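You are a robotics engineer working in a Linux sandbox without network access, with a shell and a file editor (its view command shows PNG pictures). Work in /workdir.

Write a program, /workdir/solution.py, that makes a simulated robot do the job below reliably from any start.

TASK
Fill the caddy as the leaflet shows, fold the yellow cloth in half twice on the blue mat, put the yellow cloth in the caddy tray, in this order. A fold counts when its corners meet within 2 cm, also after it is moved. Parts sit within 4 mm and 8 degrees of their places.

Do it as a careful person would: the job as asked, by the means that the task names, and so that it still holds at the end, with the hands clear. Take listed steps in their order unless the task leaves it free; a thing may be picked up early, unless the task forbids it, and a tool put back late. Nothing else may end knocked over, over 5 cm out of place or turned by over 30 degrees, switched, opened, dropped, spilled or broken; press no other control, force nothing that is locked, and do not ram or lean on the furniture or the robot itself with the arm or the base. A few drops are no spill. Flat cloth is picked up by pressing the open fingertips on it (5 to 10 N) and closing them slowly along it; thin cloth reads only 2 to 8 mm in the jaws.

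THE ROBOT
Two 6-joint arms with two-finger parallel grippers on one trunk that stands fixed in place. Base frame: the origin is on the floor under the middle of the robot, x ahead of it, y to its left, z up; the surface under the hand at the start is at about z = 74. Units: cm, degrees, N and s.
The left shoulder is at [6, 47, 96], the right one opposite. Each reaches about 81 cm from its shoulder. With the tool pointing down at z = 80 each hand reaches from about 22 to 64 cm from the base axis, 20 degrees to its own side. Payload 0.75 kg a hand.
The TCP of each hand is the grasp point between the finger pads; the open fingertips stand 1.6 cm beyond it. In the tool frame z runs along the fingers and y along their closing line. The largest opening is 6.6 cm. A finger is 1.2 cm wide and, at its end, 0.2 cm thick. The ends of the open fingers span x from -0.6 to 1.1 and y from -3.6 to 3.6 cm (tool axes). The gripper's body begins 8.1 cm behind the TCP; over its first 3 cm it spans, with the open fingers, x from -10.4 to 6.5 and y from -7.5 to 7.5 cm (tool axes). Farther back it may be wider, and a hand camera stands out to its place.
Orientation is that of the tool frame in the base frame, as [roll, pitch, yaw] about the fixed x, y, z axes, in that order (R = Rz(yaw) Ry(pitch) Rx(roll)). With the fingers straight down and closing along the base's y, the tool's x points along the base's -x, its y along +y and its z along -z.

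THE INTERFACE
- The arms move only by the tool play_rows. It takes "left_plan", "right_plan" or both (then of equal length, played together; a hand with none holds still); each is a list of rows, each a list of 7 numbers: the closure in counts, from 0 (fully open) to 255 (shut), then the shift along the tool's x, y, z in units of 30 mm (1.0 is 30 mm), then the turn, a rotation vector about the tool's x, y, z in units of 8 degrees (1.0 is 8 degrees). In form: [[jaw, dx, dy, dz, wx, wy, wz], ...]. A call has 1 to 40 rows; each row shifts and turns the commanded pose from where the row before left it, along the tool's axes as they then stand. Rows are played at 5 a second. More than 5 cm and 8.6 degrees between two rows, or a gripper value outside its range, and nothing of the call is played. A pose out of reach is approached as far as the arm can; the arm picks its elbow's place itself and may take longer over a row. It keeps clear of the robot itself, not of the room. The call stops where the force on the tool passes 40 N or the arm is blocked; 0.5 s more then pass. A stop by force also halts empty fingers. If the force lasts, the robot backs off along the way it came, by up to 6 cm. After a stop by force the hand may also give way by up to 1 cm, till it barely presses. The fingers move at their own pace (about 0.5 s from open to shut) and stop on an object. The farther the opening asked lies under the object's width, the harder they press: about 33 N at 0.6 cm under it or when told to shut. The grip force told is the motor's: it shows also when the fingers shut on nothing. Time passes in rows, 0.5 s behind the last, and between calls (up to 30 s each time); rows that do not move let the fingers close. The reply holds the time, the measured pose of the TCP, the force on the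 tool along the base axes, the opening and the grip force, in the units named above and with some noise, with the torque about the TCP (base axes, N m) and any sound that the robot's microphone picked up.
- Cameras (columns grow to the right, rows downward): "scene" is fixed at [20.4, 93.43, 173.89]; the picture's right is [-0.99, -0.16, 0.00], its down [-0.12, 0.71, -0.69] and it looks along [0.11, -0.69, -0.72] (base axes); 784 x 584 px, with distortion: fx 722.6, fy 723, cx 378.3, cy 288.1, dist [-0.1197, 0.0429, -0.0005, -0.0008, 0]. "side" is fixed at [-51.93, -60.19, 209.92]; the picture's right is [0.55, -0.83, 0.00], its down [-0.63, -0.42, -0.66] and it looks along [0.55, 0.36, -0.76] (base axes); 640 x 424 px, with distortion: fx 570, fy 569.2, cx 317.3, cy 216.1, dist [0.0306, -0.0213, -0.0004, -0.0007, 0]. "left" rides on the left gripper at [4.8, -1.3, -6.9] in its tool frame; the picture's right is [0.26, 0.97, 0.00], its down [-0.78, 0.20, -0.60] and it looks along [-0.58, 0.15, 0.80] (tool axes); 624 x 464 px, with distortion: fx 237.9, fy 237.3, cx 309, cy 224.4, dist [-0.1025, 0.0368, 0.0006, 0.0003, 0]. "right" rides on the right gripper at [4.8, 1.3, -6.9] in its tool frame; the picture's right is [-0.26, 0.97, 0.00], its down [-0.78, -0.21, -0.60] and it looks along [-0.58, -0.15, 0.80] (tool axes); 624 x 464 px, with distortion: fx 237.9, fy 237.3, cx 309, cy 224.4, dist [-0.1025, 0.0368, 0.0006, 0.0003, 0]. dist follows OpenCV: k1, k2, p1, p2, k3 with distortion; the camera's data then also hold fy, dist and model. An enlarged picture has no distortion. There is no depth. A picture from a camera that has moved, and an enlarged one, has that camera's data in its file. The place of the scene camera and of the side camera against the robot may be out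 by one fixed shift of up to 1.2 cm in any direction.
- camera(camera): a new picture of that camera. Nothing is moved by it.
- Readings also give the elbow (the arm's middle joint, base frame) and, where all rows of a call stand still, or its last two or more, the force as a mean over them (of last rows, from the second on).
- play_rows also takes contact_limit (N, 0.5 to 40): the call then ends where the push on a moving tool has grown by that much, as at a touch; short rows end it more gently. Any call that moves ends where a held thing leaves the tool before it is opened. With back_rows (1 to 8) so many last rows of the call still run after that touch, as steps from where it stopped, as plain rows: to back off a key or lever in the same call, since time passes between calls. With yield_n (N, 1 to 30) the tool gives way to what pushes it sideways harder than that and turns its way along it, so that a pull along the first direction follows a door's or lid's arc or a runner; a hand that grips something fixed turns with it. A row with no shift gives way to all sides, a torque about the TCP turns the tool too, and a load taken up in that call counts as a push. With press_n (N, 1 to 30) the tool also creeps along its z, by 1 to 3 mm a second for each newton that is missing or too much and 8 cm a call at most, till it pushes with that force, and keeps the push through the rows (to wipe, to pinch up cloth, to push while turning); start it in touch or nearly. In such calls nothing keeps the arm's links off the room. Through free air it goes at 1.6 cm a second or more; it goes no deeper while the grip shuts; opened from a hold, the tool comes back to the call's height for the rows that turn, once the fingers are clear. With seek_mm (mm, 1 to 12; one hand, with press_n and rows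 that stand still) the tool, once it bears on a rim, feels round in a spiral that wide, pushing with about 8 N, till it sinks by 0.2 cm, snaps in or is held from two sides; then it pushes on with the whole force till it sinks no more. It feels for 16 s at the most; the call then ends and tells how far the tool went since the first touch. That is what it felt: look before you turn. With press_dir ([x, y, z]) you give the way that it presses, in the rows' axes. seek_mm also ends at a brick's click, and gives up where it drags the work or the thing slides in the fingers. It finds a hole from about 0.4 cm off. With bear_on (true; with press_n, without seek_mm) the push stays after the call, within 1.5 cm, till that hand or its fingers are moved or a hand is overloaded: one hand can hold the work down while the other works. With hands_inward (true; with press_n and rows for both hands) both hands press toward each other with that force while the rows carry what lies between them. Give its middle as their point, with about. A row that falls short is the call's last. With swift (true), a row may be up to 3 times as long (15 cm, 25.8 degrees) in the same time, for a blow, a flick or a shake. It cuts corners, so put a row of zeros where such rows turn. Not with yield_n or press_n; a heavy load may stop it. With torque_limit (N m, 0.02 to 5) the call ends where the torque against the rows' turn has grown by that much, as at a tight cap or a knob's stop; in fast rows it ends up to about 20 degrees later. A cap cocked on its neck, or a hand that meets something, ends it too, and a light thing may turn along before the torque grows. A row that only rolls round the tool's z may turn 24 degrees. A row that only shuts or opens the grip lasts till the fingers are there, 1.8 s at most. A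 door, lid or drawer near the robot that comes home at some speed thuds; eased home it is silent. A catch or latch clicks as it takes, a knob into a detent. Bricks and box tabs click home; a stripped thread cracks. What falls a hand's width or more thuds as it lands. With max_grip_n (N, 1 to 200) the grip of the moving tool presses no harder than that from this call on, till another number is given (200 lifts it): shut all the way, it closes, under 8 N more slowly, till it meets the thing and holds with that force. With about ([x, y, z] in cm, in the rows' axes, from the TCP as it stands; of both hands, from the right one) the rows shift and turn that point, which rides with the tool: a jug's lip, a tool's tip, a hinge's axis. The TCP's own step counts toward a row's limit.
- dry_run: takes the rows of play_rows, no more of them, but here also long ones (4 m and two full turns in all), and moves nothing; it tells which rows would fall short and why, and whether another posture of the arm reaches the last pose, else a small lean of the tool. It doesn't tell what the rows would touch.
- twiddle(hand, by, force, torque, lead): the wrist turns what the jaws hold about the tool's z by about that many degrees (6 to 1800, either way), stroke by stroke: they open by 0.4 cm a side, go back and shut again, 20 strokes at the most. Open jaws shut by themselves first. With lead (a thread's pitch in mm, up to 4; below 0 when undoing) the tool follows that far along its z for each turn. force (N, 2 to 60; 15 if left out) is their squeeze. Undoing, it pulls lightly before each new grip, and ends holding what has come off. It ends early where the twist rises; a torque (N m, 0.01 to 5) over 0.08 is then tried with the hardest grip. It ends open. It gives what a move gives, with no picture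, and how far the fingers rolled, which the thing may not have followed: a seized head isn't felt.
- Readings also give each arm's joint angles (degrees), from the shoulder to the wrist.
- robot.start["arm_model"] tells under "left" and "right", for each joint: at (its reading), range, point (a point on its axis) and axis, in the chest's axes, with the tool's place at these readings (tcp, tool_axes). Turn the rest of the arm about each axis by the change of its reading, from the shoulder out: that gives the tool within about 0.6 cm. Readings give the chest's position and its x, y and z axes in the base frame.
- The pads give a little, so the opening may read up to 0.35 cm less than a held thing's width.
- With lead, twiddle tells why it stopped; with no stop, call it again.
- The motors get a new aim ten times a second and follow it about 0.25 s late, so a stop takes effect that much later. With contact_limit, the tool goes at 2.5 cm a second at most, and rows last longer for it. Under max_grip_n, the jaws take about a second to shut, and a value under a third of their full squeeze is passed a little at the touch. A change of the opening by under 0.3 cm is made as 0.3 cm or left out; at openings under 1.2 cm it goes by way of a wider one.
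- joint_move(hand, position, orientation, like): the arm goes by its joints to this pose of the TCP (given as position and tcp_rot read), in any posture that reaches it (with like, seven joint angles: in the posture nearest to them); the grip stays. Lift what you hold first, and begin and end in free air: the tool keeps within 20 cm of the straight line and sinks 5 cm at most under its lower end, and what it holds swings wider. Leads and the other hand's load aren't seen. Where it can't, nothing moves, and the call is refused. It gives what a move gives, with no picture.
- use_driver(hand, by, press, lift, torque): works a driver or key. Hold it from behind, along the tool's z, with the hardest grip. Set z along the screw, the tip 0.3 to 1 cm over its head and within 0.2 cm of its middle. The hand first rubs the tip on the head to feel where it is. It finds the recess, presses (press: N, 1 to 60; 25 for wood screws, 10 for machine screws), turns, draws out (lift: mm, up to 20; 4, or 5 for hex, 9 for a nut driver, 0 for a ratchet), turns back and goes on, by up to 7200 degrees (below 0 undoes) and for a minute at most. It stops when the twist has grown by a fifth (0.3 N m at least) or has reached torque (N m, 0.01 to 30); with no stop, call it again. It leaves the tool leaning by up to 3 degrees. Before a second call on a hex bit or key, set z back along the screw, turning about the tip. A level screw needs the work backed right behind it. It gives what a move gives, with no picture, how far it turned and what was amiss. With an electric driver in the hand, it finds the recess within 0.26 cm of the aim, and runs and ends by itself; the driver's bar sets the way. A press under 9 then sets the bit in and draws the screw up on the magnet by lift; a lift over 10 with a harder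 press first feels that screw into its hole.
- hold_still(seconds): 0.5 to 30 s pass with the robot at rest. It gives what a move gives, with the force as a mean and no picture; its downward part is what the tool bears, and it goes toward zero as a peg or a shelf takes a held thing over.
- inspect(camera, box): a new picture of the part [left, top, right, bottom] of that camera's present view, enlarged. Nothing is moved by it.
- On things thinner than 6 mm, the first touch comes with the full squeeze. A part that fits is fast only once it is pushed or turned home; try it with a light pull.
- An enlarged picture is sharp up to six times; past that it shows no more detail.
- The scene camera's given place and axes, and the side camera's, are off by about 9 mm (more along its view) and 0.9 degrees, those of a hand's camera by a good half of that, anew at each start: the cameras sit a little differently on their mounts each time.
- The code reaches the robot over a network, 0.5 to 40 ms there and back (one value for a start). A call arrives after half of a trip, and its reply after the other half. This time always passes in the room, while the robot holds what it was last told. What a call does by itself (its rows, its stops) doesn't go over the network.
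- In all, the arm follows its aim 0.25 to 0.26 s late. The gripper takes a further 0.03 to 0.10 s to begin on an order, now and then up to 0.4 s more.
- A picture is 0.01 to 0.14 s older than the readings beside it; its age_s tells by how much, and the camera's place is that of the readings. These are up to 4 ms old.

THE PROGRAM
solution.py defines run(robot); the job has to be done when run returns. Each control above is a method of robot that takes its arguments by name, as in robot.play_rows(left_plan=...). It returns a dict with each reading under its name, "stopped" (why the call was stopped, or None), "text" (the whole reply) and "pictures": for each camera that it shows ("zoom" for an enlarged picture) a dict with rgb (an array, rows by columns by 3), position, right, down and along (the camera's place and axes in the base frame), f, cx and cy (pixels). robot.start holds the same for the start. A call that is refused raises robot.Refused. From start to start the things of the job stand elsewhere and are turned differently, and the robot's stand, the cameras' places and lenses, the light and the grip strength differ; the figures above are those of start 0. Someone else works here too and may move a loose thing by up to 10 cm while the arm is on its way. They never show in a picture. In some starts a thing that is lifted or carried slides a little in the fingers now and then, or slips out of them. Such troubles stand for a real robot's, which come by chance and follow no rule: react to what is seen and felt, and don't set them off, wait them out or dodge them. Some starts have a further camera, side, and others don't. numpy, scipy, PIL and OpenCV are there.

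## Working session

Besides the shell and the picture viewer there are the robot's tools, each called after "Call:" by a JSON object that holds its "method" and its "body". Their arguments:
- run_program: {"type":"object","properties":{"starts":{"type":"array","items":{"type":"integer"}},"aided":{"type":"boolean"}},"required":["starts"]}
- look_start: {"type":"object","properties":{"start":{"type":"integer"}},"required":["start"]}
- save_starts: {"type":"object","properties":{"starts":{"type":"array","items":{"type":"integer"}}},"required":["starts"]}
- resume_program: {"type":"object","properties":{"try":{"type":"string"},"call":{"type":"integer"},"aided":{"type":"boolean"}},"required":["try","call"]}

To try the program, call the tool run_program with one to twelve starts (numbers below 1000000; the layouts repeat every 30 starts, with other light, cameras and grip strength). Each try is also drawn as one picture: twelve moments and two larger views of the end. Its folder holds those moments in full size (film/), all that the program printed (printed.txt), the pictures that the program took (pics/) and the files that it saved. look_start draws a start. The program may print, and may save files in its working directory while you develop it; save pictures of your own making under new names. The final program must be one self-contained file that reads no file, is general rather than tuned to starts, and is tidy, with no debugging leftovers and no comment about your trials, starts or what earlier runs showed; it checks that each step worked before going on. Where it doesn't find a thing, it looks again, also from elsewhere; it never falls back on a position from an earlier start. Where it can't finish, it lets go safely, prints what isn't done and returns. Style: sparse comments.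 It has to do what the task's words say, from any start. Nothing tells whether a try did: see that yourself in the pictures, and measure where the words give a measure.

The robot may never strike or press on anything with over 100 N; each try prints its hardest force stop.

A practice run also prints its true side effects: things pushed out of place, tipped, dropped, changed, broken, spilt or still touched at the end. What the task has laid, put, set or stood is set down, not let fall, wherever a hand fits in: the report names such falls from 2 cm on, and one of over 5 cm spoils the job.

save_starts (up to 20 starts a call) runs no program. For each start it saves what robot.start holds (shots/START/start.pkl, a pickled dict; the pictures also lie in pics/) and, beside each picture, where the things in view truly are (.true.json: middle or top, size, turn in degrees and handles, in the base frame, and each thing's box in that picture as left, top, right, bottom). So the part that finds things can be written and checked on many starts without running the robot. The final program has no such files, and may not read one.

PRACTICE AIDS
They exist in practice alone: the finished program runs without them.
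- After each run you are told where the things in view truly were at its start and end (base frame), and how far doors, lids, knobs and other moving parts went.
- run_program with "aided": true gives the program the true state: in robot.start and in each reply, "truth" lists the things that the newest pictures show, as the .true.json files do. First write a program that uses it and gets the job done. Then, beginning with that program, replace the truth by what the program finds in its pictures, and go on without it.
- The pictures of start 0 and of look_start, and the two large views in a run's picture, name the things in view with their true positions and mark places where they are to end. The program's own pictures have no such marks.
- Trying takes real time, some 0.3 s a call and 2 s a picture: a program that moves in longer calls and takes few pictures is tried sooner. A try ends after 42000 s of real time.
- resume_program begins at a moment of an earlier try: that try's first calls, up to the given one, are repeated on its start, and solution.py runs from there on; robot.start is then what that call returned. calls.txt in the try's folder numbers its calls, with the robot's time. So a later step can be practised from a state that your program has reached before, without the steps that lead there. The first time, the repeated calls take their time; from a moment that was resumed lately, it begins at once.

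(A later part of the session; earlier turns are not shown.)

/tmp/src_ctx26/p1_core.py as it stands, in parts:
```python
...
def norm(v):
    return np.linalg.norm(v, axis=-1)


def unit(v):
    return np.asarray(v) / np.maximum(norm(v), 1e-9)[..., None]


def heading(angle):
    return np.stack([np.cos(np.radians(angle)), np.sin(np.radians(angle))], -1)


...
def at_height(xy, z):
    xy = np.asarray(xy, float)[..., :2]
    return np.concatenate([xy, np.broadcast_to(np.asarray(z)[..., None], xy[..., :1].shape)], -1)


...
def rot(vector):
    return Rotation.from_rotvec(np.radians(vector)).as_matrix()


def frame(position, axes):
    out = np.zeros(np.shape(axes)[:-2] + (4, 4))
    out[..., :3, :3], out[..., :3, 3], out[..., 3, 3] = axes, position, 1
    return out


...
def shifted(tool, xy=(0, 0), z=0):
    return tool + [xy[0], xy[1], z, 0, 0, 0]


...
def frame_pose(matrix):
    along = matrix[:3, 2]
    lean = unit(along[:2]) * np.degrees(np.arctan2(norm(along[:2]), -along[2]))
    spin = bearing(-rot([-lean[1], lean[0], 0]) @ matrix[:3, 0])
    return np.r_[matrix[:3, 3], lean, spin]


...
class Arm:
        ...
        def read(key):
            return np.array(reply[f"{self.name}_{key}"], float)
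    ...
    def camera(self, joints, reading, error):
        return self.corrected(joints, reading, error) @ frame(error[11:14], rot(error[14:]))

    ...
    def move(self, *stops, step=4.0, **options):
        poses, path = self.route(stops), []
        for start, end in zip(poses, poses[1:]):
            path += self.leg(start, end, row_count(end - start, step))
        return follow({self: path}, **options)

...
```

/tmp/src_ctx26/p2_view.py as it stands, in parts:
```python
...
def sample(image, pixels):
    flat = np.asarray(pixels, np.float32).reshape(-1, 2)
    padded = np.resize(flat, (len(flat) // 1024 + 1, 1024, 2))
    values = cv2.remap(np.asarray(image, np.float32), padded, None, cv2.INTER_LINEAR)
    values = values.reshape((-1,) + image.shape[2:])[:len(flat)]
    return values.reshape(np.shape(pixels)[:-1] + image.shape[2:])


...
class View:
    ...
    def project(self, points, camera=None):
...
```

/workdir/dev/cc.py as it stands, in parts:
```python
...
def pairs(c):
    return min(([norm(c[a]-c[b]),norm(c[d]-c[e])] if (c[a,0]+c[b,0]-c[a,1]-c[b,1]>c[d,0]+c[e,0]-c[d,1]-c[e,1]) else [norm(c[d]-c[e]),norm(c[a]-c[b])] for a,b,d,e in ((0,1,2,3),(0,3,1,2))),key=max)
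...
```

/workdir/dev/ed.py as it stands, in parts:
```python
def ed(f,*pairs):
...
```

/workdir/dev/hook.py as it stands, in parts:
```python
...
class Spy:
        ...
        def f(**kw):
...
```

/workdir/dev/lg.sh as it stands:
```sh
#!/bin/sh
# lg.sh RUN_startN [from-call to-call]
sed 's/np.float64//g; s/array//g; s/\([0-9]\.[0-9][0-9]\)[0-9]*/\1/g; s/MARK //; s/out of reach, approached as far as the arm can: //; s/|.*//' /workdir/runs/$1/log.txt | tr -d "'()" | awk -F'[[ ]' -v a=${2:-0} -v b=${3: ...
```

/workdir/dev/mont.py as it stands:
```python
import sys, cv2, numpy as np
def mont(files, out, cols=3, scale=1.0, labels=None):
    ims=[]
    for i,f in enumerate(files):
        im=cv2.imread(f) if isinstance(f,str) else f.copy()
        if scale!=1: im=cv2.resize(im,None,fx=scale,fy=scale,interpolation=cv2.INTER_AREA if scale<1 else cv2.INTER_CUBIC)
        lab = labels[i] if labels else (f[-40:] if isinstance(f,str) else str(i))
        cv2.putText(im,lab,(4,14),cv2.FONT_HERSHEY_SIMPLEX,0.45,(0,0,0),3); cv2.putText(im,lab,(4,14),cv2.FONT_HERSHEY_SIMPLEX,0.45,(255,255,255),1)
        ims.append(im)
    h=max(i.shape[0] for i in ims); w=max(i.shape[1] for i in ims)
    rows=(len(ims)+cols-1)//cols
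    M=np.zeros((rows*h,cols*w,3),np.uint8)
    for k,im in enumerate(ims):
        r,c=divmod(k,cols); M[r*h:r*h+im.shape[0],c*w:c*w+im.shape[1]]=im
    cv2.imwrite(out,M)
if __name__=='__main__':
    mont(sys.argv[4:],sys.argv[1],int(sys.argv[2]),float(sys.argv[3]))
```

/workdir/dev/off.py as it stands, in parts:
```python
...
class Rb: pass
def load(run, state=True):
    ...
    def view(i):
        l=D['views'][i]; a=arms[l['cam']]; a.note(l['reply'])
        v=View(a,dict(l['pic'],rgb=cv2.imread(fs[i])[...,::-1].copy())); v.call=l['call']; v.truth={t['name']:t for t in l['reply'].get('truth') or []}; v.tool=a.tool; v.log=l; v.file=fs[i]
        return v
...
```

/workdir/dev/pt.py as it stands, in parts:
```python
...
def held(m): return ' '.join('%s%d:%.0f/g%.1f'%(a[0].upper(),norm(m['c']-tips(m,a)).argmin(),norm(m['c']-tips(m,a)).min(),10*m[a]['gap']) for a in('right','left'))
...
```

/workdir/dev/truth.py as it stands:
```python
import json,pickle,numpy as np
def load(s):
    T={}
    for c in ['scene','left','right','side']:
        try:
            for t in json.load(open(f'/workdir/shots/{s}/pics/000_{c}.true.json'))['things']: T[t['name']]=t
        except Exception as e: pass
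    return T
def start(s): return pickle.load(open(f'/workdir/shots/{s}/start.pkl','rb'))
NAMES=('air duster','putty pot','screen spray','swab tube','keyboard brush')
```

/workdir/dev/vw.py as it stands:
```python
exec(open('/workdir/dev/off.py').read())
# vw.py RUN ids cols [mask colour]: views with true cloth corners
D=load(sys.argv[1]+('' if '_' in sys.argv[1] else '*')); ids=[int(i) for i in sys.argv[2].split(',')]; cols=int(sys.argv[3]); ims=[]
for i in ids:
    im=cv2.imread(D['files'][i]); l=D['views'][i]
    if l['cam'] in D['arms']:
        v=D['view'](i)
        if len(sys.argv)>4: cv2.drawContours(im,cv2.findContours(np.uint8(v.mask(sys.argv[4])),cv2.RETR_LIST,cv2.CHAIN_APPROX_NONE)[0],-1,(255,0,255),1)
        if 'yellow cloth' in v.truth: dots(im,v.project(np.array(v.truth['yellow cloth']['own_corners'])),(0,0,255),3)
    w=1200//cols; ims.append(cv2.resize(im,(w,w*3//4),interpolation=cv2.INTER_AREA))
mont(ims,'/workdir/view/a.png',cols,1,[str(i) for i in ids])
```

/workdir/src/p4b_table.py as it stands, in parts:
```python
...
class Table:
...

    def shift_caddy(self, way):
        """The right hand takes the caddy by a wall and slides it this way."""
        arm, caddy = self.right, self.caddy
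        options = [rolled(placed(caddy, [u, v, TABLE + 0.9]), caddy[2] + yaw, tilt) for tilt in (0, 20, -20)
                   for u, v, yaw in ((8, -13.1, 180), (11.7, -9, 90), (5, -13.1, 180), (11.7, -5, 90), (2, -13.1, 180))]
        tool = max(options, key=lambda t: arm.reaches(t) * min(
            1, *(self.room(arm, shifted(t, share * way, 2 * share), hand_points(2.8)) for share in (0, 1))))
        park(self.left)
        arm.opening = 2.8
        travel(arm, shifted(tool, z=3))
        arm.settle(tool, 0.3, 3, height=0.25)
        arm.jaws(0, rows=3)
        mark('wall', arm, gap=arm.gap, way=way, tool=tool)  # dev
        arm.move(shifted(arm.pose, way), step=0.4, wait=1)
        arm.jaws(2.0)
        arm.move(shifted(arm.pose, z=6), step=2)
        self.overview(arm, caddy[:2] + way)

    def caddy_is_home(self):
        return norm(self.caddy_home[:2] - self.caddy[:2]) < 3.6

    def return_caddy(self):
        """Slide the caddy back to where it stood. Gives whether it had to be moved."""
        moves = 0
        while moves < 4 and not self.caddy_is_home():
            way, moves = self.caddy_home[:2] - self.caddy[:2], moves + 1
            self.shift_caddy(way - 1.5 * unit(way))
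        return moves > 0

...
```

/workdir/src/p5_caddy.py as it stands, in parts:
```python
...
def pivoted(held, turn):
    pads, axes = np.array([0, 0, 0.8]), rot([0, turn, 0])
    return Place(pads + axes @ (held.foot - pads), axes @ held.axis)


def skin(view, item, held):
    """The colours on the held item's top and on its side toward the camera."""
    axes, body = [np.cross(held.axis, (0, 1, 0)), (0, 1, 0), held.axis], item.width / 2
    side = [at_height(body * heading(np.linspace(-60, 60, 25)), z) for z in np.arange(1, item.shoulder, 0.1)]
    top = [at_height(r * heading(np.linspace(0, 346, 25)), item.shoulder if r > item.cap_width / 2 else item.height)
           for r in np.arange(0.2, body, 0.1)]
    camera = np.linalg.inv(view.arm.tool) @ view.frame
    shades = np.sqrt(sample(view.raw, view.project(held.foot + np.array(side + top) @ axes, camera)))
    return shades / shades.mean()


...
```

View /workdir/view/a.png

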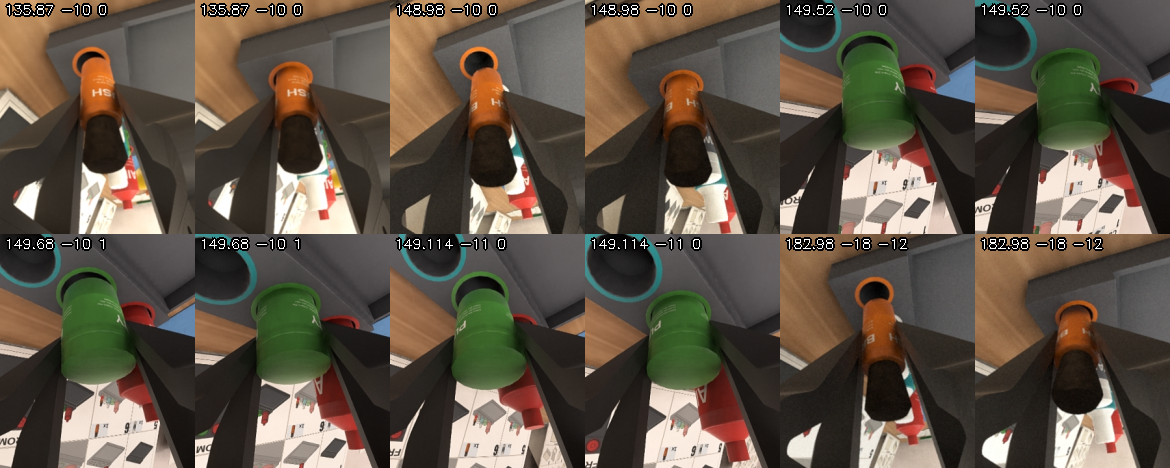

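```bash
cd /workdir && cat > dev/hp3.py <<'E'
exec(open('/workdir/dev/off.py').read())
S=[s for s in pickle.load(open('/tmp/pairs.pkl','rb')) if s['z']>-2]
H=pickle.load(open('/tmp/held.pkl','rb'))
for a,b in zip(H,H[1:]):
    if b['n']:
        for v in a['view'],b['view']: v.cam=np.linalg.inv(v.tool)@v.frame
        S.append(dict(name=b['name'],a=a['view'],b=b['view'],item=a['item'],held=a['held'],true=a['true'][3]-b['true'][3],z=b['z']))
T=np.arange(-30,11,2)
def skin(view,item,held,low):
    axes, body = [np.cross(held.axis, (0, 1, 0)), (0, 1, 0), held.axis], item.width / 2
    profile=[(body if z<item.shoulder else item.cap_width/2,z) for z in np.arange(low,item.height,.1)]
    side = [at_height(r * heading(np.linspace(-60, 60, 25)), z) for r,z in profile]
    top = [side[-1]*[k,1,1] for k in np.linspace(1,-1.3,24)]
    return np.sqrt(sample(view.raw, view.project(held.foot + np.array(side + top) @ axes, view.cam)))
def hp(s,sg):
    s=cv2.GaussianBlur(s,(0,0),sg); g=np.diff(s,axis=0).ravel(); return g/norm(g)
V={'l1':lambda a,b:np.abs(a/a.mean()-b/b.mean()).mean(),'g1':lambda a,b:1-hp(a,1)@hp(b,1),'g2':lambda a,b:1-hp(a,2)@hp(b,2)}
R=[]
for s in S:
    for v in s['a'],s['b']: v.raw=cv2.GaussianBlur(np.float32(cv2.imread(v.file)[...,::-1]),(0,0),.7)
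    a=skin(s['a'],s['item'],s['held'],2.6); B=[skin(s['b'],s['item'],pivoted(s['held'],t),2.6) for t in T]
    R.append([s['true']]+[T[np.argmin([f(a,b) for b in B])] for f in V.values()]); s['a'].raw=s['b'].raw=None
    if min(R[-1])<-5: print(s['name'],s['item'].name,np.round(R[-1]).astype(int))
E
python3 dev/hp3.py
```

```text
149.83 putty pot [-27   0  -2  -2]
149.85 putty pot [-27   0  -2  -2]
149.87 putty pot [-27   2  -2   0]
182.98 keyboard brush [-13 -14 -14 -16]
132.120.63 keyboard brush [-19   0   2   2]
132.120.64 keyboard brush [-55   0   0   2]
132.128.75 keyboard brush [-26 -14 -16 -18]
135.130.54 swab tube [-6 -4 -6 -4]
138.132.54 screen spray [ 6 -6 -4 -6]
138.132.55 screen spray [ 5 -8 -8 -8]
138.173.50 swab tube [-12 -10 -18 -18]
```

```bash
cd /workdir && cat > /tmp/e.py <<'E'
import sys; sys.path.insert(0,'/workdir/dev')
from ed import ed
ed('src/p5_caddy.py',
('''    """The colours on the held item's top''','''    camera = np.linalg.inv(view.arm.tool)'''),
'''    """The colours on the held item's top and on the upper part of its side toward the camera."""
    axes, arc = [np.cross(held.axis, (0, 1, 0)), (0, 1, 0), held.axis], heading(np.arange(-60, 61, 5)) / 2
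    side = [at_height((item.width if z < item.shoulder else item.cap_width) * arc, z) for z in np.arange(2.6, item.height, 0.1)]
    top = [side[-1] * [share, 1, 1] for share in np.linspace(1, -1.3, 24)]
''')
E
python3 /tmp/e.py; W=230 dev/lg.sh 141_start132 | grep -A14 -m1 "screen spray" | grep -v "^ "; python3 - <<'E'
import pickle
M=pickle.load(open('/workdir/runs/141_start132/log.pkl','rb'))['marks']
print([(m['tag'],m['view']) for m in M if m['tag'] in ('overview',)])
E
```

```text
[160 232 297] identify 6.61 6.61 {item: screen spray, kind: L, place: [ 40.31, -19.98,  75.6 ,   0.1 ,   0.99,   0.  ], true: [ 40.4, -14.2,  75.6,  90. ]}
[160 232 297] plan 6.61 6.61 {item: screen spray, hand: right, tilt: -64, room: -0.46, steepest: 68}
[167 259 331] trouble 6.61 4.01 {why: the screen spray is not firmly in the hand, gap: 4.01}
[175 284 358] overview 6.61 6.59 {fits: 3, moved: [ -1.15,  -2.33, -10.97]}
[175 284 358] identify 6.61 6.59 {item: screen spray, kind: L, place: [ 40.81, -20.2 ,  75.6 ,  -0.  ,   1.  ,   0.  ], true: [ 40.4, -14.4,  75.6,  90. ]}
[175 284 359] plan 6.61 6.59 {item: screen spray, hand: right, tilt: -68, room: -0.33, steepest: 68}
[181 306 382] carry 6.61 3.47 {lift: 4, detour: 0, 0}
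[193 332 416] overview 6.61 6.61 {fits: 3, moved: [-0.01,  4.04, 28.57]}
[193 332 417] identify 6.61 6.61 {item: screen spray, kind: S, place: [ 51.27, -18.88,  74.4 ,   0.  ,   0.  ,   1.  ], true: [ 50.9, -18.2,  79.7,   0. ]}
[193 332 417] plan 6.61 6.61 {item: screen spray, hand: right, tilt: 36, room: 0.38, steepest: 60}
[199 342 426] carry 6.61 3.08 {lift: 4, detour: 0, 0}
[213 356 447] dipped 6.61 3.08 {trace: [[ 0.51, -0.01,  0.14],
[222 362 461] seated 6.61 3.08 {turns: [0, 9, 10.0, 0, 8, 10.0, -1, 6, 8.0, -1, 4, 6.0, -1, 2, 3.0], trace: [[-0.45, -0.04, -0.65],
[230 373 473] overview 6.61 6.59 {fits: 3, moved: [-0.45, -0.22, -0.36]}
[230 373 473] identify 6.61 6.59 {item: screen spray, kind: W, place: [65.24, -9.06, 74.4 ,  0.  ,  0.  ,  1.  ], true: [64.7, -8.1, 79.7,  0. ]}
[('overview', 23), ('overview', 27), ('overview', 30), ('overview', 42), ('overview', 45), ('overview', 49), ('overview', 60), ('overview', 63), ('overview', 67), ('overview', 71), ('overview', 82), ('overview', 85), ('overview', 96), ('overview', 99), ('overview', 110), ('overview', 114), ('overview', 117)]
```

```bash
cd /workdir && python3 dev/vw.py 141_start132 22,26,62,64,66,70 3 >/dev/null
```

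```text
(no output)
```

View /workdir/view/a.png

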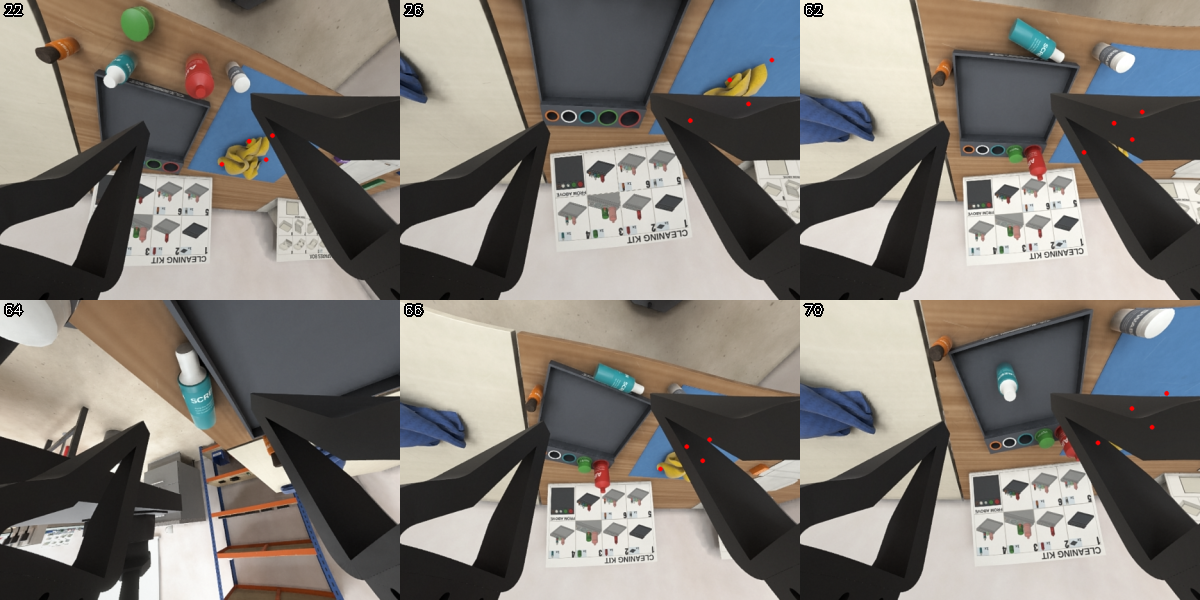

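```bash
cd /workdir && cat > /tmp/e.py <<'E'
import sys; sys.path.insert(0,'/workdir/dev')
from ed import ed
ed('src/p4b_table.py',
'''    def shift_caddy(self, way):
        """The right hand takes the caddy by a wall and slides it this way."""''','''    def shift_caddy(self, way, turn=0):
        """The right hand takes the caddy by a wall and slides it this way."""''',
'''        arm.move(shifted(arm.pose, way), step=0.4, wait=1)
''','''        axes, middle = rot([0, 0, turn]), at_height(caddy, 0)
        arm.move(shifted(frame_pose(frame(middle - axes @ middle, axes) @ arm.tool), way), step=0.4, wait=1)
''',
'''        return norm(self.caddy_home[:2] - self.caddy[:2]) < 3.6
''','''        return norm(self.caddy_home[:2] - self.caddy[:2]) < 3.6 and abs(self.caddy_home[2] - self.caddy[2]) < 12
''',
'''            way, moves = self.caddy_home[:2] - self.caddy[:2], moves + 1
            self.shift_caddy(way - 1.5 * unit(way))
''','''            way, moves = self.caddy_home - self.caddy, moves + 1
            self.shift_caddy(way[:2] - 1.5 * unit(way[:2]), way[2])
''')
E
python3 /tmp/e.py; python3 - <<'E'
import pickle
D=pickle.load(open('/workdir/runs/141_start132/log.pkl','rb')); last=None
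for i,v in enumerate(D['views'][:66]):
    for t in v['reply']['truth'] or []:
        if t['name']=='screen spray' and (t['centre'],t['tilt'])!=last: last=t['centre'],t['tilt']; print(i,v.get('tag'),last)
E
cat src/p7_fold.py | head -420
```

```text
0 None ([46.5, -19.8, 79.3], 0)
25 None ([43.5, -20.7, 79.3], 0)
33 0 dipped ([43.4, -20.7, 79.3], 0)
35 None ([43.3, -20.7, 79.3], 0)
36 None ([43.2, -20.8, 79.3], 0)
47 None ([40.5, -14.1, 75.6], 90)
56 None ([40.4, -14.1, 75.6], 90)
58 None ([40.4, -14.2, 75.6], 90)
65 None ([40.4, -14.4, 75.6], 90)


# ---------------------------------------------------------------- folding

# How the right and left hand hold an edge: their distance, how they point inward and where their cameras are.
Hold = namedtuple("Hold", "span splays cameras", defaults=((20, -20), (-1, 1)))
# The middle of the front edge of the robot's own stand. Cloth is drawn over it, and taken where it sticks out.
EDGE = np.array([STAND_FRONT, 2, 0])
# The strip's way down (short of its place, height). Its edges drag before the rest lands, which keeps them together.
LANDING = np.array([(-23, 14.5), (-21, 12.6), (-18, 11.2), (-12, 10.4), (-6, 4.5), (-2.5, 2), (0, 1.5)])
# The folded cloth is pinched this far from its middle, and its corners must be seen to meet within this distance.
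BEAK, MEET = 7.3, 1.9


def arc(radius, *elevations):
    return [radius * heading(180 - elevation) for elevation in elevations]


class Folding:
    """The bench is where both hands can spread the cloth: x runs away from its near right corner, y to the left."""

    def __init__(self, table):
        self.table, self.left, self.right, self.tried = table, table.left, table.right, []
        self.retake = self.take_from_mat
        self.brinks = {arm: self.find_brink(arm) for arm in (self.right, self.left)}
        self.arrange()

    @property
    def tray(self):
        return np.r_[placed(self.table.caddy, [0, TRAY_ROW]), self.table.caddy[2]]

    def arrange(self):
        """Choose the places for both folds, and slide the caddy aside if it is in their way."""
        table, left, right, aside = self.table, self.left, self.right, heading(self.table.caddy[2])
        shift = min((0, 3, 5, 7, 9), key=lambda s: self.choose_bench(table.caddy + [*s * aside, 0])[0] + 6 * (s > 0) + s)
        if shift:
            table.shift_caddy(shift * aside)
        self.bench = self.choose_bench(table.caddy)[1]
        self.yaw = self.bench[2]
        most = int(bearing(left.outward(self.at(2, 12)))) + 40
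        self.quarter = self.choose_place(table.caddy, CLOTH / 2, [(right, (13, 2), 73), (right, (3, 2), 68)],
                                         [(-10.5, 0), (-9, -9)], (most - 15, most))[1]
        self.splays = np.interp(norm(self.quarter[:2] - right.shoulder[:2]), (52, 68), (38, 60)), -60

    def choose_bench(self, caddy):
        reaches = [(self.right, (0, 2), 65), (self.right, (CREASE, -12.6), 57.5), (self.right, (31, 2.4), 79),
                   (self.left, (25, 16), 68), (self.left, (9, 15), 56)]
        return self.choose_place(caddy, CLOTH, reaches, [(-10, 0), (-10, CLOTH)], (-15, 22))

    def choose_place(self, caddy, size, reaches, overhangs, yaws):
        """The cost and the place of the near right corner where a square of this size had best lie.

        Reaches are points that an arm must get to, each with its greatest distance from the shoulder.
        Overhangs are points that must stay in front of the robot's stand.
        """
        mat, options = self.table.mat, []
        spots = grid(mat[:2] - size / 2, 22, 1.0).reshape(-1, 1, 2)
        for yaw in range(*yaws, 3):
            def at(points):
                return spots + placed(np.array([0, 0, yaw]), points)

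            rim = at(np.linspace(CORNERS, np.roll(CORNERS, 1, 0), 4, endpoint=False).reshape(-1, 2) * size / CLOTH)
            beyond = np.hstack([norm(at([point]) - arm.shoulder[:2]) - most for arm, point, most in reaches])
            cramped = np.hstack([24 - norm(rim - self.left.shoulder[:2]), STAND_FRONT - at(overhangs)[..., 0],
                                 2 - outside(caddy, CADDY_SIZE, rim), 3.3 - outside(caddy, CADDY_SIZE, rim[:, :3]),
                                 -MAT_SIZE[1] / 2 - 3 - local(mat, rim)[..., 1]])
            cost = (40 * np.maximum(cramped, 0).sum(-1) + 350 / size ** 2 * np.maximum(outside(mat, MAT_SIZE, rim) + 2, 0).sum(-1)
                    + (10 * np.maximum(beyond, 0) + 0.1 * np.maximum(beyond + 5, 0) ** 2).sum(-1))
            options.append((cost.min(), np.r_[spots[cost.argmin(), 0], yaw]))
        return min(options, key=first)

    def at(self, x, y, z=0):
        return placed(self.bench, [x, y, MAT_TOP + z])

    def clear(self, arm, tool, room=2, hand=hand_points(2.5)):
        """The pose, raised until the hand is clear of what stands on the table."""
        options = (shifted(tool, z=z) for z in range(16))
        return next((t for t in options if self.table.room(arm, t, hand) > room), tool)

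    def stand_by(self):
        arm, rest = self.right, pose((32, -28), 97, 40)
        if norm(arm.pose[:3] - rest[:3]) > 4:
            arm.move(raised(arm.pose, CLEAR - 4), raised(shifted(arm.pose, -6 * arm.outward(arm.pose)), CLEAR))
            arm.swing(rest)

    def peer(self, arm, point, distance, turn=0):
        """Look at the point from as nearly straight above as the arm can."""
        ahead = arm.outward(point)
        point = point[:2] - 0.1 * distance * heading(bearing(ahead) + turn)
        stances = [facing(at_height(point, TABLE), distance, bearing(ahead) + turn, tilt * ahead)
                   for tilt in range(-10, 61, 5)]
        stance = next((s for s in stances if arm.reaches(s, 58)), within_reach(arm, stances[4]))
        arm.opening = arm.OPEN
        sweep({arm: [raised(arm.pose, min(stance[2], CLEAR)), self.clear(arm, stance)]}, 4)
        return look(arm)

    def find_cloth(self, near, distance=44):
        self.stand_by()
        views, patch = [], None
        for turn, elsewhere in ((0, (14, 14)), (50, (14, -10)), (-50, (14, 38)), (0, None)):
            views.append(self.peer(self.left, near, distance, turn))
            try:
                patch = Patch(views, near)
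            except Trouble:
                near = elsewhere and self.at(*elsewhere)
                continue
            if patch.bare.mean() > 0.97:
                break
            near = (patch.middle + patch.rim[~patch.bare].mean(0)) / 2
        if patch is None:
            raise Trouble("the cloth was not found")
        return patch

    def pinches(self, arm, point, ridges, count=1):
        """The best poses with both fingertips on the point, closing about square to a ridge, with their cost."""
        options = [((turn / 10) ** 2 + (tilt / 40) ** 2 + (heading(ridge) @ arm.outward(point) < -0.3), ridge + turn, tilt)
                   for ridge in ridges for turn in range(-40, 41, 8) for tilt in range(-44, 49, 4)]
        for room in (1, -0.3) if abs(outside(self.table.caddy, CADDY_SIZE, point)) > 2.2 else ():
            found = []
            for cost, yaw, tilt in sorted(options):
                tool = tilted(at_height(point, MAT_TOP), yaw, tilt)
                if (len(found) < count and arm.stretch(tool) < 60 and arm.reaches(tool, 57.5 + abs(tilt) / 18)
                        and min(self.table.room(arm, shifted(tool, z=z), hand_points(5)) for z in (0, 6)) > room):
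                    found.append((cost, tool))
            if found:
                return found
        raise Trouble(f"the {arm.name} hand does not reach the cloth")

    def pinch_pair(self, aims):
        """For each arm's point and ridge, a pose that leaves room for the other hand."""
        right, left = self.right, self.left
        rights, lefts = (self.pinches(arm, *aims[arm], 60) for arm in (right, left))
        trees = [KDTree(hand_cloud(right, tool)) for _, tool in rights]
        clouds = [np.concatenate([hand_cloud(left, shifted(tool, z=z)) for z in (0, 4, 8)]) for _, tool in lefts]
        for _, i, j in sorted((a[0] + b[0], i, j) for i, a in enumerate(rights) for j, b in enumerate(lefts)):
            if trees[i].query(clouds[j], distance_upper_bound=2.5)[0].min() > 2.5:
                return {right: rights[i][1], left: lefts[j][1]}
        raise Trouble("there is no room for both hands")

    def reaching(self, arm, point, spin, tilt):
        """The pose with the fingertips on the point and about this tilt."""
        for (turn, room), option in product(((0, 0.3), (-10, -0.1), (-15, -0.6)), sorted(range(5, 57, 2), key=lambda t: abs(t - tilt))):
            tool = tilted(at_height(point, MAT_TOP), spin + turn, option)
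            if arm.reaches(tool, 60) and self.table.room(arm, tool, hand_points(4.5)) > room:
                return tool
        raise Trouble(f"the {arm.name} hand does not reach the cloth")

    def approach(self, tools):
        """Bring the hands over these poses, the left one first."""
        left, right = self.left, self.right
        if left in tools:
            sweep({left: [raised(left.pose, TABLE + 8), shifted(tools[left], z=7)]}, 4, wait=0)
        else:
            park(left)
        if right in tools:
            right.swing(shifted(tools[right], -8 * right.outward(tools[right]), 13))
            sweep({right: [shifted(tools[right], z=7)]}, wait=0)

    def span(self):
        return norm(fingertips(self.left) - fingertips(self.right))

    def carry(self, hold, places, stops, step=4.5, ground=MAT_TOP):
        """Move the right hand through stops (x, z and maybe a pitch) over a place, with the left one abreast."""
        paths = {self.right: [], self.left: []}
        for (x, z, *pitch), place in zip(stops, np.broadcast_to(places, (len(stops), 3))):
            point = placed(place, [x, 0, ground + z])
            for (arm, path), splay, camera, least in zip(paths.items(), hold.splays, hold.cameras, (32, 0)):
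                tool = flat_hold(point, place[2], max(*pitch or [90], least), splay, 0, camera)
                path.append(self.clear(arm, reachable(arm, tool), 0.5))
                point = backed(shifted(path[-1], hold.span * heading(place[2] + 90)), -TIP)[:3]
        sweep(paths, step)

    def over_stand(self, hold, stops, step=3):
        self.carry(hold, EDGE - [0, hold.span / 2, 0], stops, step, STAND_TOP)

    def over_bench(self, hold, stops):
        self.carry(hold, np.r_[self.at(0, 2.5)[:2], self.yaw], stops, 3)

    def stretch(self, span, most):
        """Let the cloth hang from both hands and pull it taut between them. Gives their distance."""
        left, right = self.left, self.right
        self.over_stand(Hold(span), [(9, 31)], 4.5)
        while (span := self.span()) < most:
            way = unit(fingertips(left) - fingertips(right)) @ left.tool[:3, :3]
            right.note(left.play([left.row()] * 12, press_n=5, press_dir=way.tolist()))
            if self.span() < span + 1.3:
                mark('stretched', None, before=span, span=self.span())  # dev
                return self.span()
        raise Trouble("the hands do not both hold the cloth")

    def comb(self, hold, hang):
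        """Draw the hanging cloth over the stand's edge, so that no corner tucks under when it is drawn this way again."""
        self.over_stand(hold, [(8, hang + 2), (5, hang - 6.5), *arc(hang - 6.5, 75, 50), *arc(hang - 5.5, 36),
                               *arc(hang + 1, 32), *arc(hang + 6, 60), (3, hang + 4)])

    def straighten(self, hold):
        """Bend the hanging strip's edges toward the robot, so that they trail when it is drawn away."""
        self.over_stand(hold, [(9, 10.5), *arc(7.5, 90, 65, 40, 20, 40, 65, 90), (9, 10.5)], 4.5)

    def put_down(self):
        """Lay whatever the hands hold on the mat and draw them back."""
        if self.left.opening == self.right.opening == 0 and self.span() < 14 and self.right.gap > 0.1:
            release(self.left, way=(0, 6))
        holders = [arm for arm in (self.right, self.left) if arm.opening == 0]
        if self.right not in holders:
            self.stand_by()
        elif self.left not in holders:
            park(self.left)
        span = min(self.span() - 1, 24) if len(holders) == 2 else 12
        if holders:
            high = max(*(fingertips(arm)[2] for arm in holders), STAND_TOP + 12) - MAT_TOP
            stops = (18, high), (28, max(high - 8, 16)), (24, 20), (12, 11), (1, 3)
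            follow({arm: [reachable(arm, shifted(arm.pose, z=z)) for z in (3, 6, 9)] for arm in holders})
            try:
                sweep({arm: [self.clear(arm, dangling(arm, self.at(x, 3 + span * (arm is self.left), z),
                                                      self.yaw - 60 * arm.side)) for x, z in stops]
                       for arm in holders}, 4.5)
            finally:
                release(*holders)
            self.stand_by()

    def take_from_mat(self):
        """The left hand pinches the cloth where it sticks out farthest."""
        patch = self.find_cloth(self.at(13, 14)[:2])
        left, rim = self.left, patch.rim[::3]
        cost = (sum(norm(rim - spot) < 4 for spot in self.tried[-2:]) + ~patch.bare[::3] - norm(rim - patch.middle) / 50
                + 3 * (outside(self.table.caddy, CADDY_SIZE, rim) < 6) + 3 * (norm(rim - left.shoulder[:2]) > 66)
                + 3 * (rim[:, 0] < STAND_FRONT + 10) + 2 * (outside(self.table.mat, MAT_SIZE, rim) > 3))
        spot = rim[cost.argmin()]
        self.tried.append(spot)
        inward = patch.inward(spot)
        tool = self.pinches(left, spot + 3.5 * inward, bearing(inward) + np.arange(0, 360, 90))[0][1]
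        sweep({left: [shifted(tool, z=12)]}, 4, wait=0)
        pinch({left: tool}, (3.5, 4.5, 6))

    def take_from_stand(self):
        self.stand_by()
        self.take_corner(self.left, -20, 1)
        self.left.move(shifted(self.left.pose, (6, 0), 15))

    def take_from_tray(self):
        right, tray = self.right, self.tray
        park(self.left)
        patch = Patch([self.peer(right, tray, 30)], tray, FLOOR + 0.7, ["dark"])
        inside = np.minimum(KDTree(patch.rim).query(patch.points)[0], -outside(tray, TRAY_SIZE, patch.points) - 2)
        if inside.max() < 1.5:
            raise Trouble("the cloth is not in the tray")
        spot = patch.points[np.argmax(np.minimum(inside, 3) - norm(patch.points - placed(tray, [-12, -10])) / 100)]
        tool = shifted(self.pinches(right, spot, [bearing(right.outward(spot))])[0][1], z=0.7)
        sweep({right: [shifted(tool, z=10)]}, 4, wait=0)
        pinch({right: tool}, (3.4, 4.5, 6))

    def pick_up(self):
        """One hand takes the cloth from where it was left, or else from where it is found. Gives that hand and the other."""
        for take in dict.fromkeys((self.retake, self.take_from_mat, self.take_from_stand, self.take_from_tray)):
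            with suppress(Trouble):
                take()
                self.retake = self.take_from_mat
                return sorted((self.left, self.right), key=lambda arm: arm.opening)
            self.put_down()
        raise Trouble("the cloth could not be picked up")

    def find_tip(self, holder, taker, near, way, back, heights, depth=2):
        views = []
        for turn, z in zip((18, -18, 0), heights):
            around = way - turn * taker.side
            aim = around + 8 * taker.side
            tool = pose(near[:2] - back * heading(around), z + 0.17 * back, aim, 80 * heading(aim))
            taker.swing(self.clear(taker, tool))
            views.append(look(taker))
        return lowest_corner(views, fingertips(holder), depth)

    def take_tip(self, holder, taker, depth):
        """One hand lets the cloth hang and the other takes its lowest corner. Gives the length between them."""
        def aloft(arm, y):
            point = np.array([38.0, y * arm.side, 126.0])
            return dangling(arm, point, bearing(arm.outward(point)))

        if taker.opening == 0:
            sweep({holder: [aloft(holder, 7)], taker: [aloft(taker, 7)]}, 4, wait=0)
            check_hold(holder)
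            taker.jaws(taker.OPEN)
            sweep({taker: [aloft(taker, 24)]}, 4, wait=0)
        else:
            sweep({holder: [dangling(holder, fingertips(holder) + [0, 0, 28], holder.pose[5]), aloft(holder, 7)]},
                  4, wait=0)
        top = backed(aloft(holder, 7), -TIP)[:3]
        way = bearing(taker.outward(top)) - 42 * taker.side
        taker.opening = taker.OPEN
        tip = self.find_tip(holder, taker, top, way, 21, (95, 92, 89))
        mark('length', None, length=norm(tip - top))  # dev
        turn = wrap(way + 180 - bearing(tip - top))
        turn -= np.clip(turn, -40, 40)
        goal = top + [0, 0, 95 - tip[2]]
        if goal[2] < 110:
            raise Trouble("the cloth hangs in a bundle")
        sweep({holder: [dangling(holder, goal, holder.pose[5] + turn)]}, wait=2)
        grasp = self.find_tip(holder, taker, goal + rot([0, 0, turn]) @ (tip - top), way, 13, (94.5, 93, 91), depth)
        mark('tip', None, tip=grasp)  # dev
        if not 88 < grasp[2] < goal[2] - 13 or not taker.reaches(level(grasp, way), 60):
            raise Trouble("the hanging corner is out of reach")
        sweep({taker: [level(grasp, way, 7), level(grasp, way, -0.5)]}, 2)
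        taker.settle(level(grasp, way, -0.5), 0.4, 2, height=0.3)
        taker.jaws(0, rows=4)
        mark('caught', taker, gap=10 * taker.gap)  # dev
        return norm(fingertips(holder) - grasp)

    def unfold(self):
        """Pass the cloth from hand to hand until they hold opposite corners, and go on to neighbouring ones."""
        (holder, taker), cornered = self.pick_up(), False
        for count in range(8):
            length = self.take_tip(holder, taker, 2 + 0.3 * (count % 4))
            if taker.gap < 0.05:
                continue
            if cornered and length > 28:
                self.lay_triangle(Hold(min(length + 2, 36)))
                with suppress(Trouble):
                    return self.open_triangle()
                mark('closed', None)  # dev
                release(self.left)
                park(self.left)
                holder, taker = self.left, self.right
            holder, taker, cornered = taker, holder, True
        raise Trouble("the cloth does not hang open")

    def lay_triangle(self, hold):
        """Lay the two free corners down one on the other."""
        self.over_stand(Hold(24), [(15, 26)], 4.5)
        self.comb(hold, 20.5)
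        self.over_bench(hold, [(27, 26), (26, 21), (19, 17), (4, 5), (1, 3)])
        release(self.left)

    def open_triangle(self):
        """The left hand takes only the upper of the two corners and turns it up like a page."""
        left, anchor, ahead = self.left, fingertips(self.right), heading(self.yaw)
        rim = Patch([self.peer(left, self.at(15, 19), 36)], self.at(14, 14)).rim
        apex = rim[rim @ ahead > (rim @ ahead).max() - 4]
        spot = apex.mean(0) - 2 * ahead
        mark('trail', left, spot=spot, wide=np.ptp(apex @ left_of(ahead)), far=norm(spot - anchor[:2]))  # dev
        if np.ptp(apex @ left_of(ahead)) > 16 or norm(spot - anchor[:2]) < 16:
            raise Trouble("no corner trails behind")
        tool = self.pinches(left, spot, [self.yaw - 135])[0][1]
        sweep({left: [shifted(tool, z=12)]}, 4, wait=0)
        for back, opening in (0, 2.8), (1, 2.9), (-0.5, 3.1), (1.6, 3.3):
            with suppress(Trouble):
                for _ in range(2):
                    if left.gap > 0.6:
                        pinch({left: shifted(tool, -back * ahead)}, [opening])
        if left.gap > 0.29:
            raise Trouble("the upper corner does not come up alone")
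        edge = fingertips(left) - anchor
        sweep({left: [dangling(left, anchor + rot(at_height(-angle * left_of(ahead), 0)) @ edge, tool[5])
                      for angle in (30, 60, 90)]})
        mark('paged', left)  # dev

    def take_hem(self, outline):
        """Pinch up both ends of the near edge."""
        spots = {}
        for arm, corner, tip in zip((self.right, self.left), outline.corners[[0, 3]], outline.tips[[0, 3]]):
            corner = tip + min(norm(corner - tip), 1.5) * unit(corner - tip)
            spots[arm] = placed(np.r_[corner, outline.yaw], [3.1, -2.5 * arm.side])
        tools = self.pinch_pair({arm: (spot, [outline.yaw - 90 * arm.side]) for arm, spot in spots.items()})
        self.approach(tools)
        pinch(tools, (4, 5))

    def survey_stand(self, arm):
        arm.opening = arm.OPEN
        arm.swing(flat_hold(placed(EDGE, [5, 15 * arm.side, STAND_TOP + 20]), 0, 90, 0, 0, arm.side))
        return look(arm)

    def find_brink(self, arm):
        """How much farther out than expected this arm sees the stand's front, dark against the floor."""
        park(self.left)
        spots = at_height(grid(EDGE[:2] + [0.45, 0], 9, 0.05)[::5, 156:-156], STAND_TOP - 6)
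        view = self.survey_stand(arm)
        light = np.clip(sample(view.rgb.max(-1), view.project(spots)), 90, 140).mean(0)
        steps = ndimage.gaussian_filter1d(light, 2, order=1)
        mark('brink', None, x=spots[0, steps.argmax(), 0] - spots[..., 0].mean(), step=steps.max())  # dev
        return spots[0, steps.argmax(), 0] - spots[..., 0].mean() if steps.max() > 1 else 0

    def find_overhang(self, arm):
        """The part of the cloth that sticks out over the stand's edge."""
        spots = yellow_spots(self.survey_stand(arm), at_height(grid(EDGE[:2] + [28.7, 0], 30, 0.15)[:, :60], STAND_TOP))
        if (spots[:, 0] > STAND_FRONT).sum() < 60:
            raise Trouble("the cloth does not stick out over the stand")
        return spots

    def take_corner(self, arm, splay, camera):
        """Get the lower finger under the overhang's corner on this arm's side and clamp it."""
        def aim(x, z, low, slant):
            point = [STAND_FRONT + self.brinks[arm] + x, y - inset * arm.side, STAND_TOP + z]
            tool = flat_hold(point, 0, 180 + 18 * low, splay - low * (slant * arm.side + splay), arm.OPEN, camera)
            return tool, off_stand(arm, tool, point)

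        def stop(x, z, low):
            return self.clear(arm, sum(aim(x, z, low, slant)), 0.4, HAND_BODY)

        for inset, gap in (2.4, 0.6), (1.7, 0.3), (3.2, 0.4):
            spots = self.find_overhang(arm)
            y = np.percentile(spots[:, 1], 50 + 49.7 * arm.side)
            out = min(spots[np.abs(spots[:, 1] - y) < 4, 0].max() - STAND_FRONT, 3.5)
            slants = [s for s in (range(-20, 31, 5) if camera == arm.side else [30]) if arm.reaches(aim(5, -4, 1, s)[0], 60)]
            if not slants:
                raise Trouble(f"the {arm.name} hand does not reach the overhang")
            slant = min(slants, key=lambda s: aim(gap, -3, 1, s)[1][0] + abs(s - 15) / 120)
            arm.swing(stop(7, 8, 0.5), wait=0)
            with suppress(Trouble):
                sweep({arm: [stop(7, -2, 1)]})
                front = np.insert(grid((y - 3 * arm.side, STAND_TOP - 4), 4.5, 0.15), 0, STAND_FRONT + out, -1)
                droop = STAND_TOP - yellow_spots(look(arm), front)[:, 2].min(initial=STAND_TOP)
                under, tip = -np.clip(droop + 1.2, 4, 6.3), max(np.hypot(out - self.brinks[arm], droop) - 3, 0.5)
                mark('end', None, y=y, out=out, droop=droop, slant=slant, shift=aim(gap, -3, 1, slant)[1][0])  # dev
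                sweep({arm: [stop(5, under, 1), stop(gap, under, 1)]}, 2, wait=0)
                sweep({arm: [stop(gap + 0.4, -2, 1), stop(1.6, -0.3, 1), stop(1.6, 0.6, 0.8), stop(1.6, 0.8, 0), stop(tip, 1, 0)]}, 0.8)
                arm.settle(stop(tip - 0.2, 1, 0), 0.25, 2, height=0.4)
                arm.move(stop(tip, 0.55, 0))
                clamp(arm)
                mark('shut', None, gap=10 * arm.gap, hand=arm.name)  # dev
                return check_hold(arm)
            arm.jaws(arm.OPEN)
```

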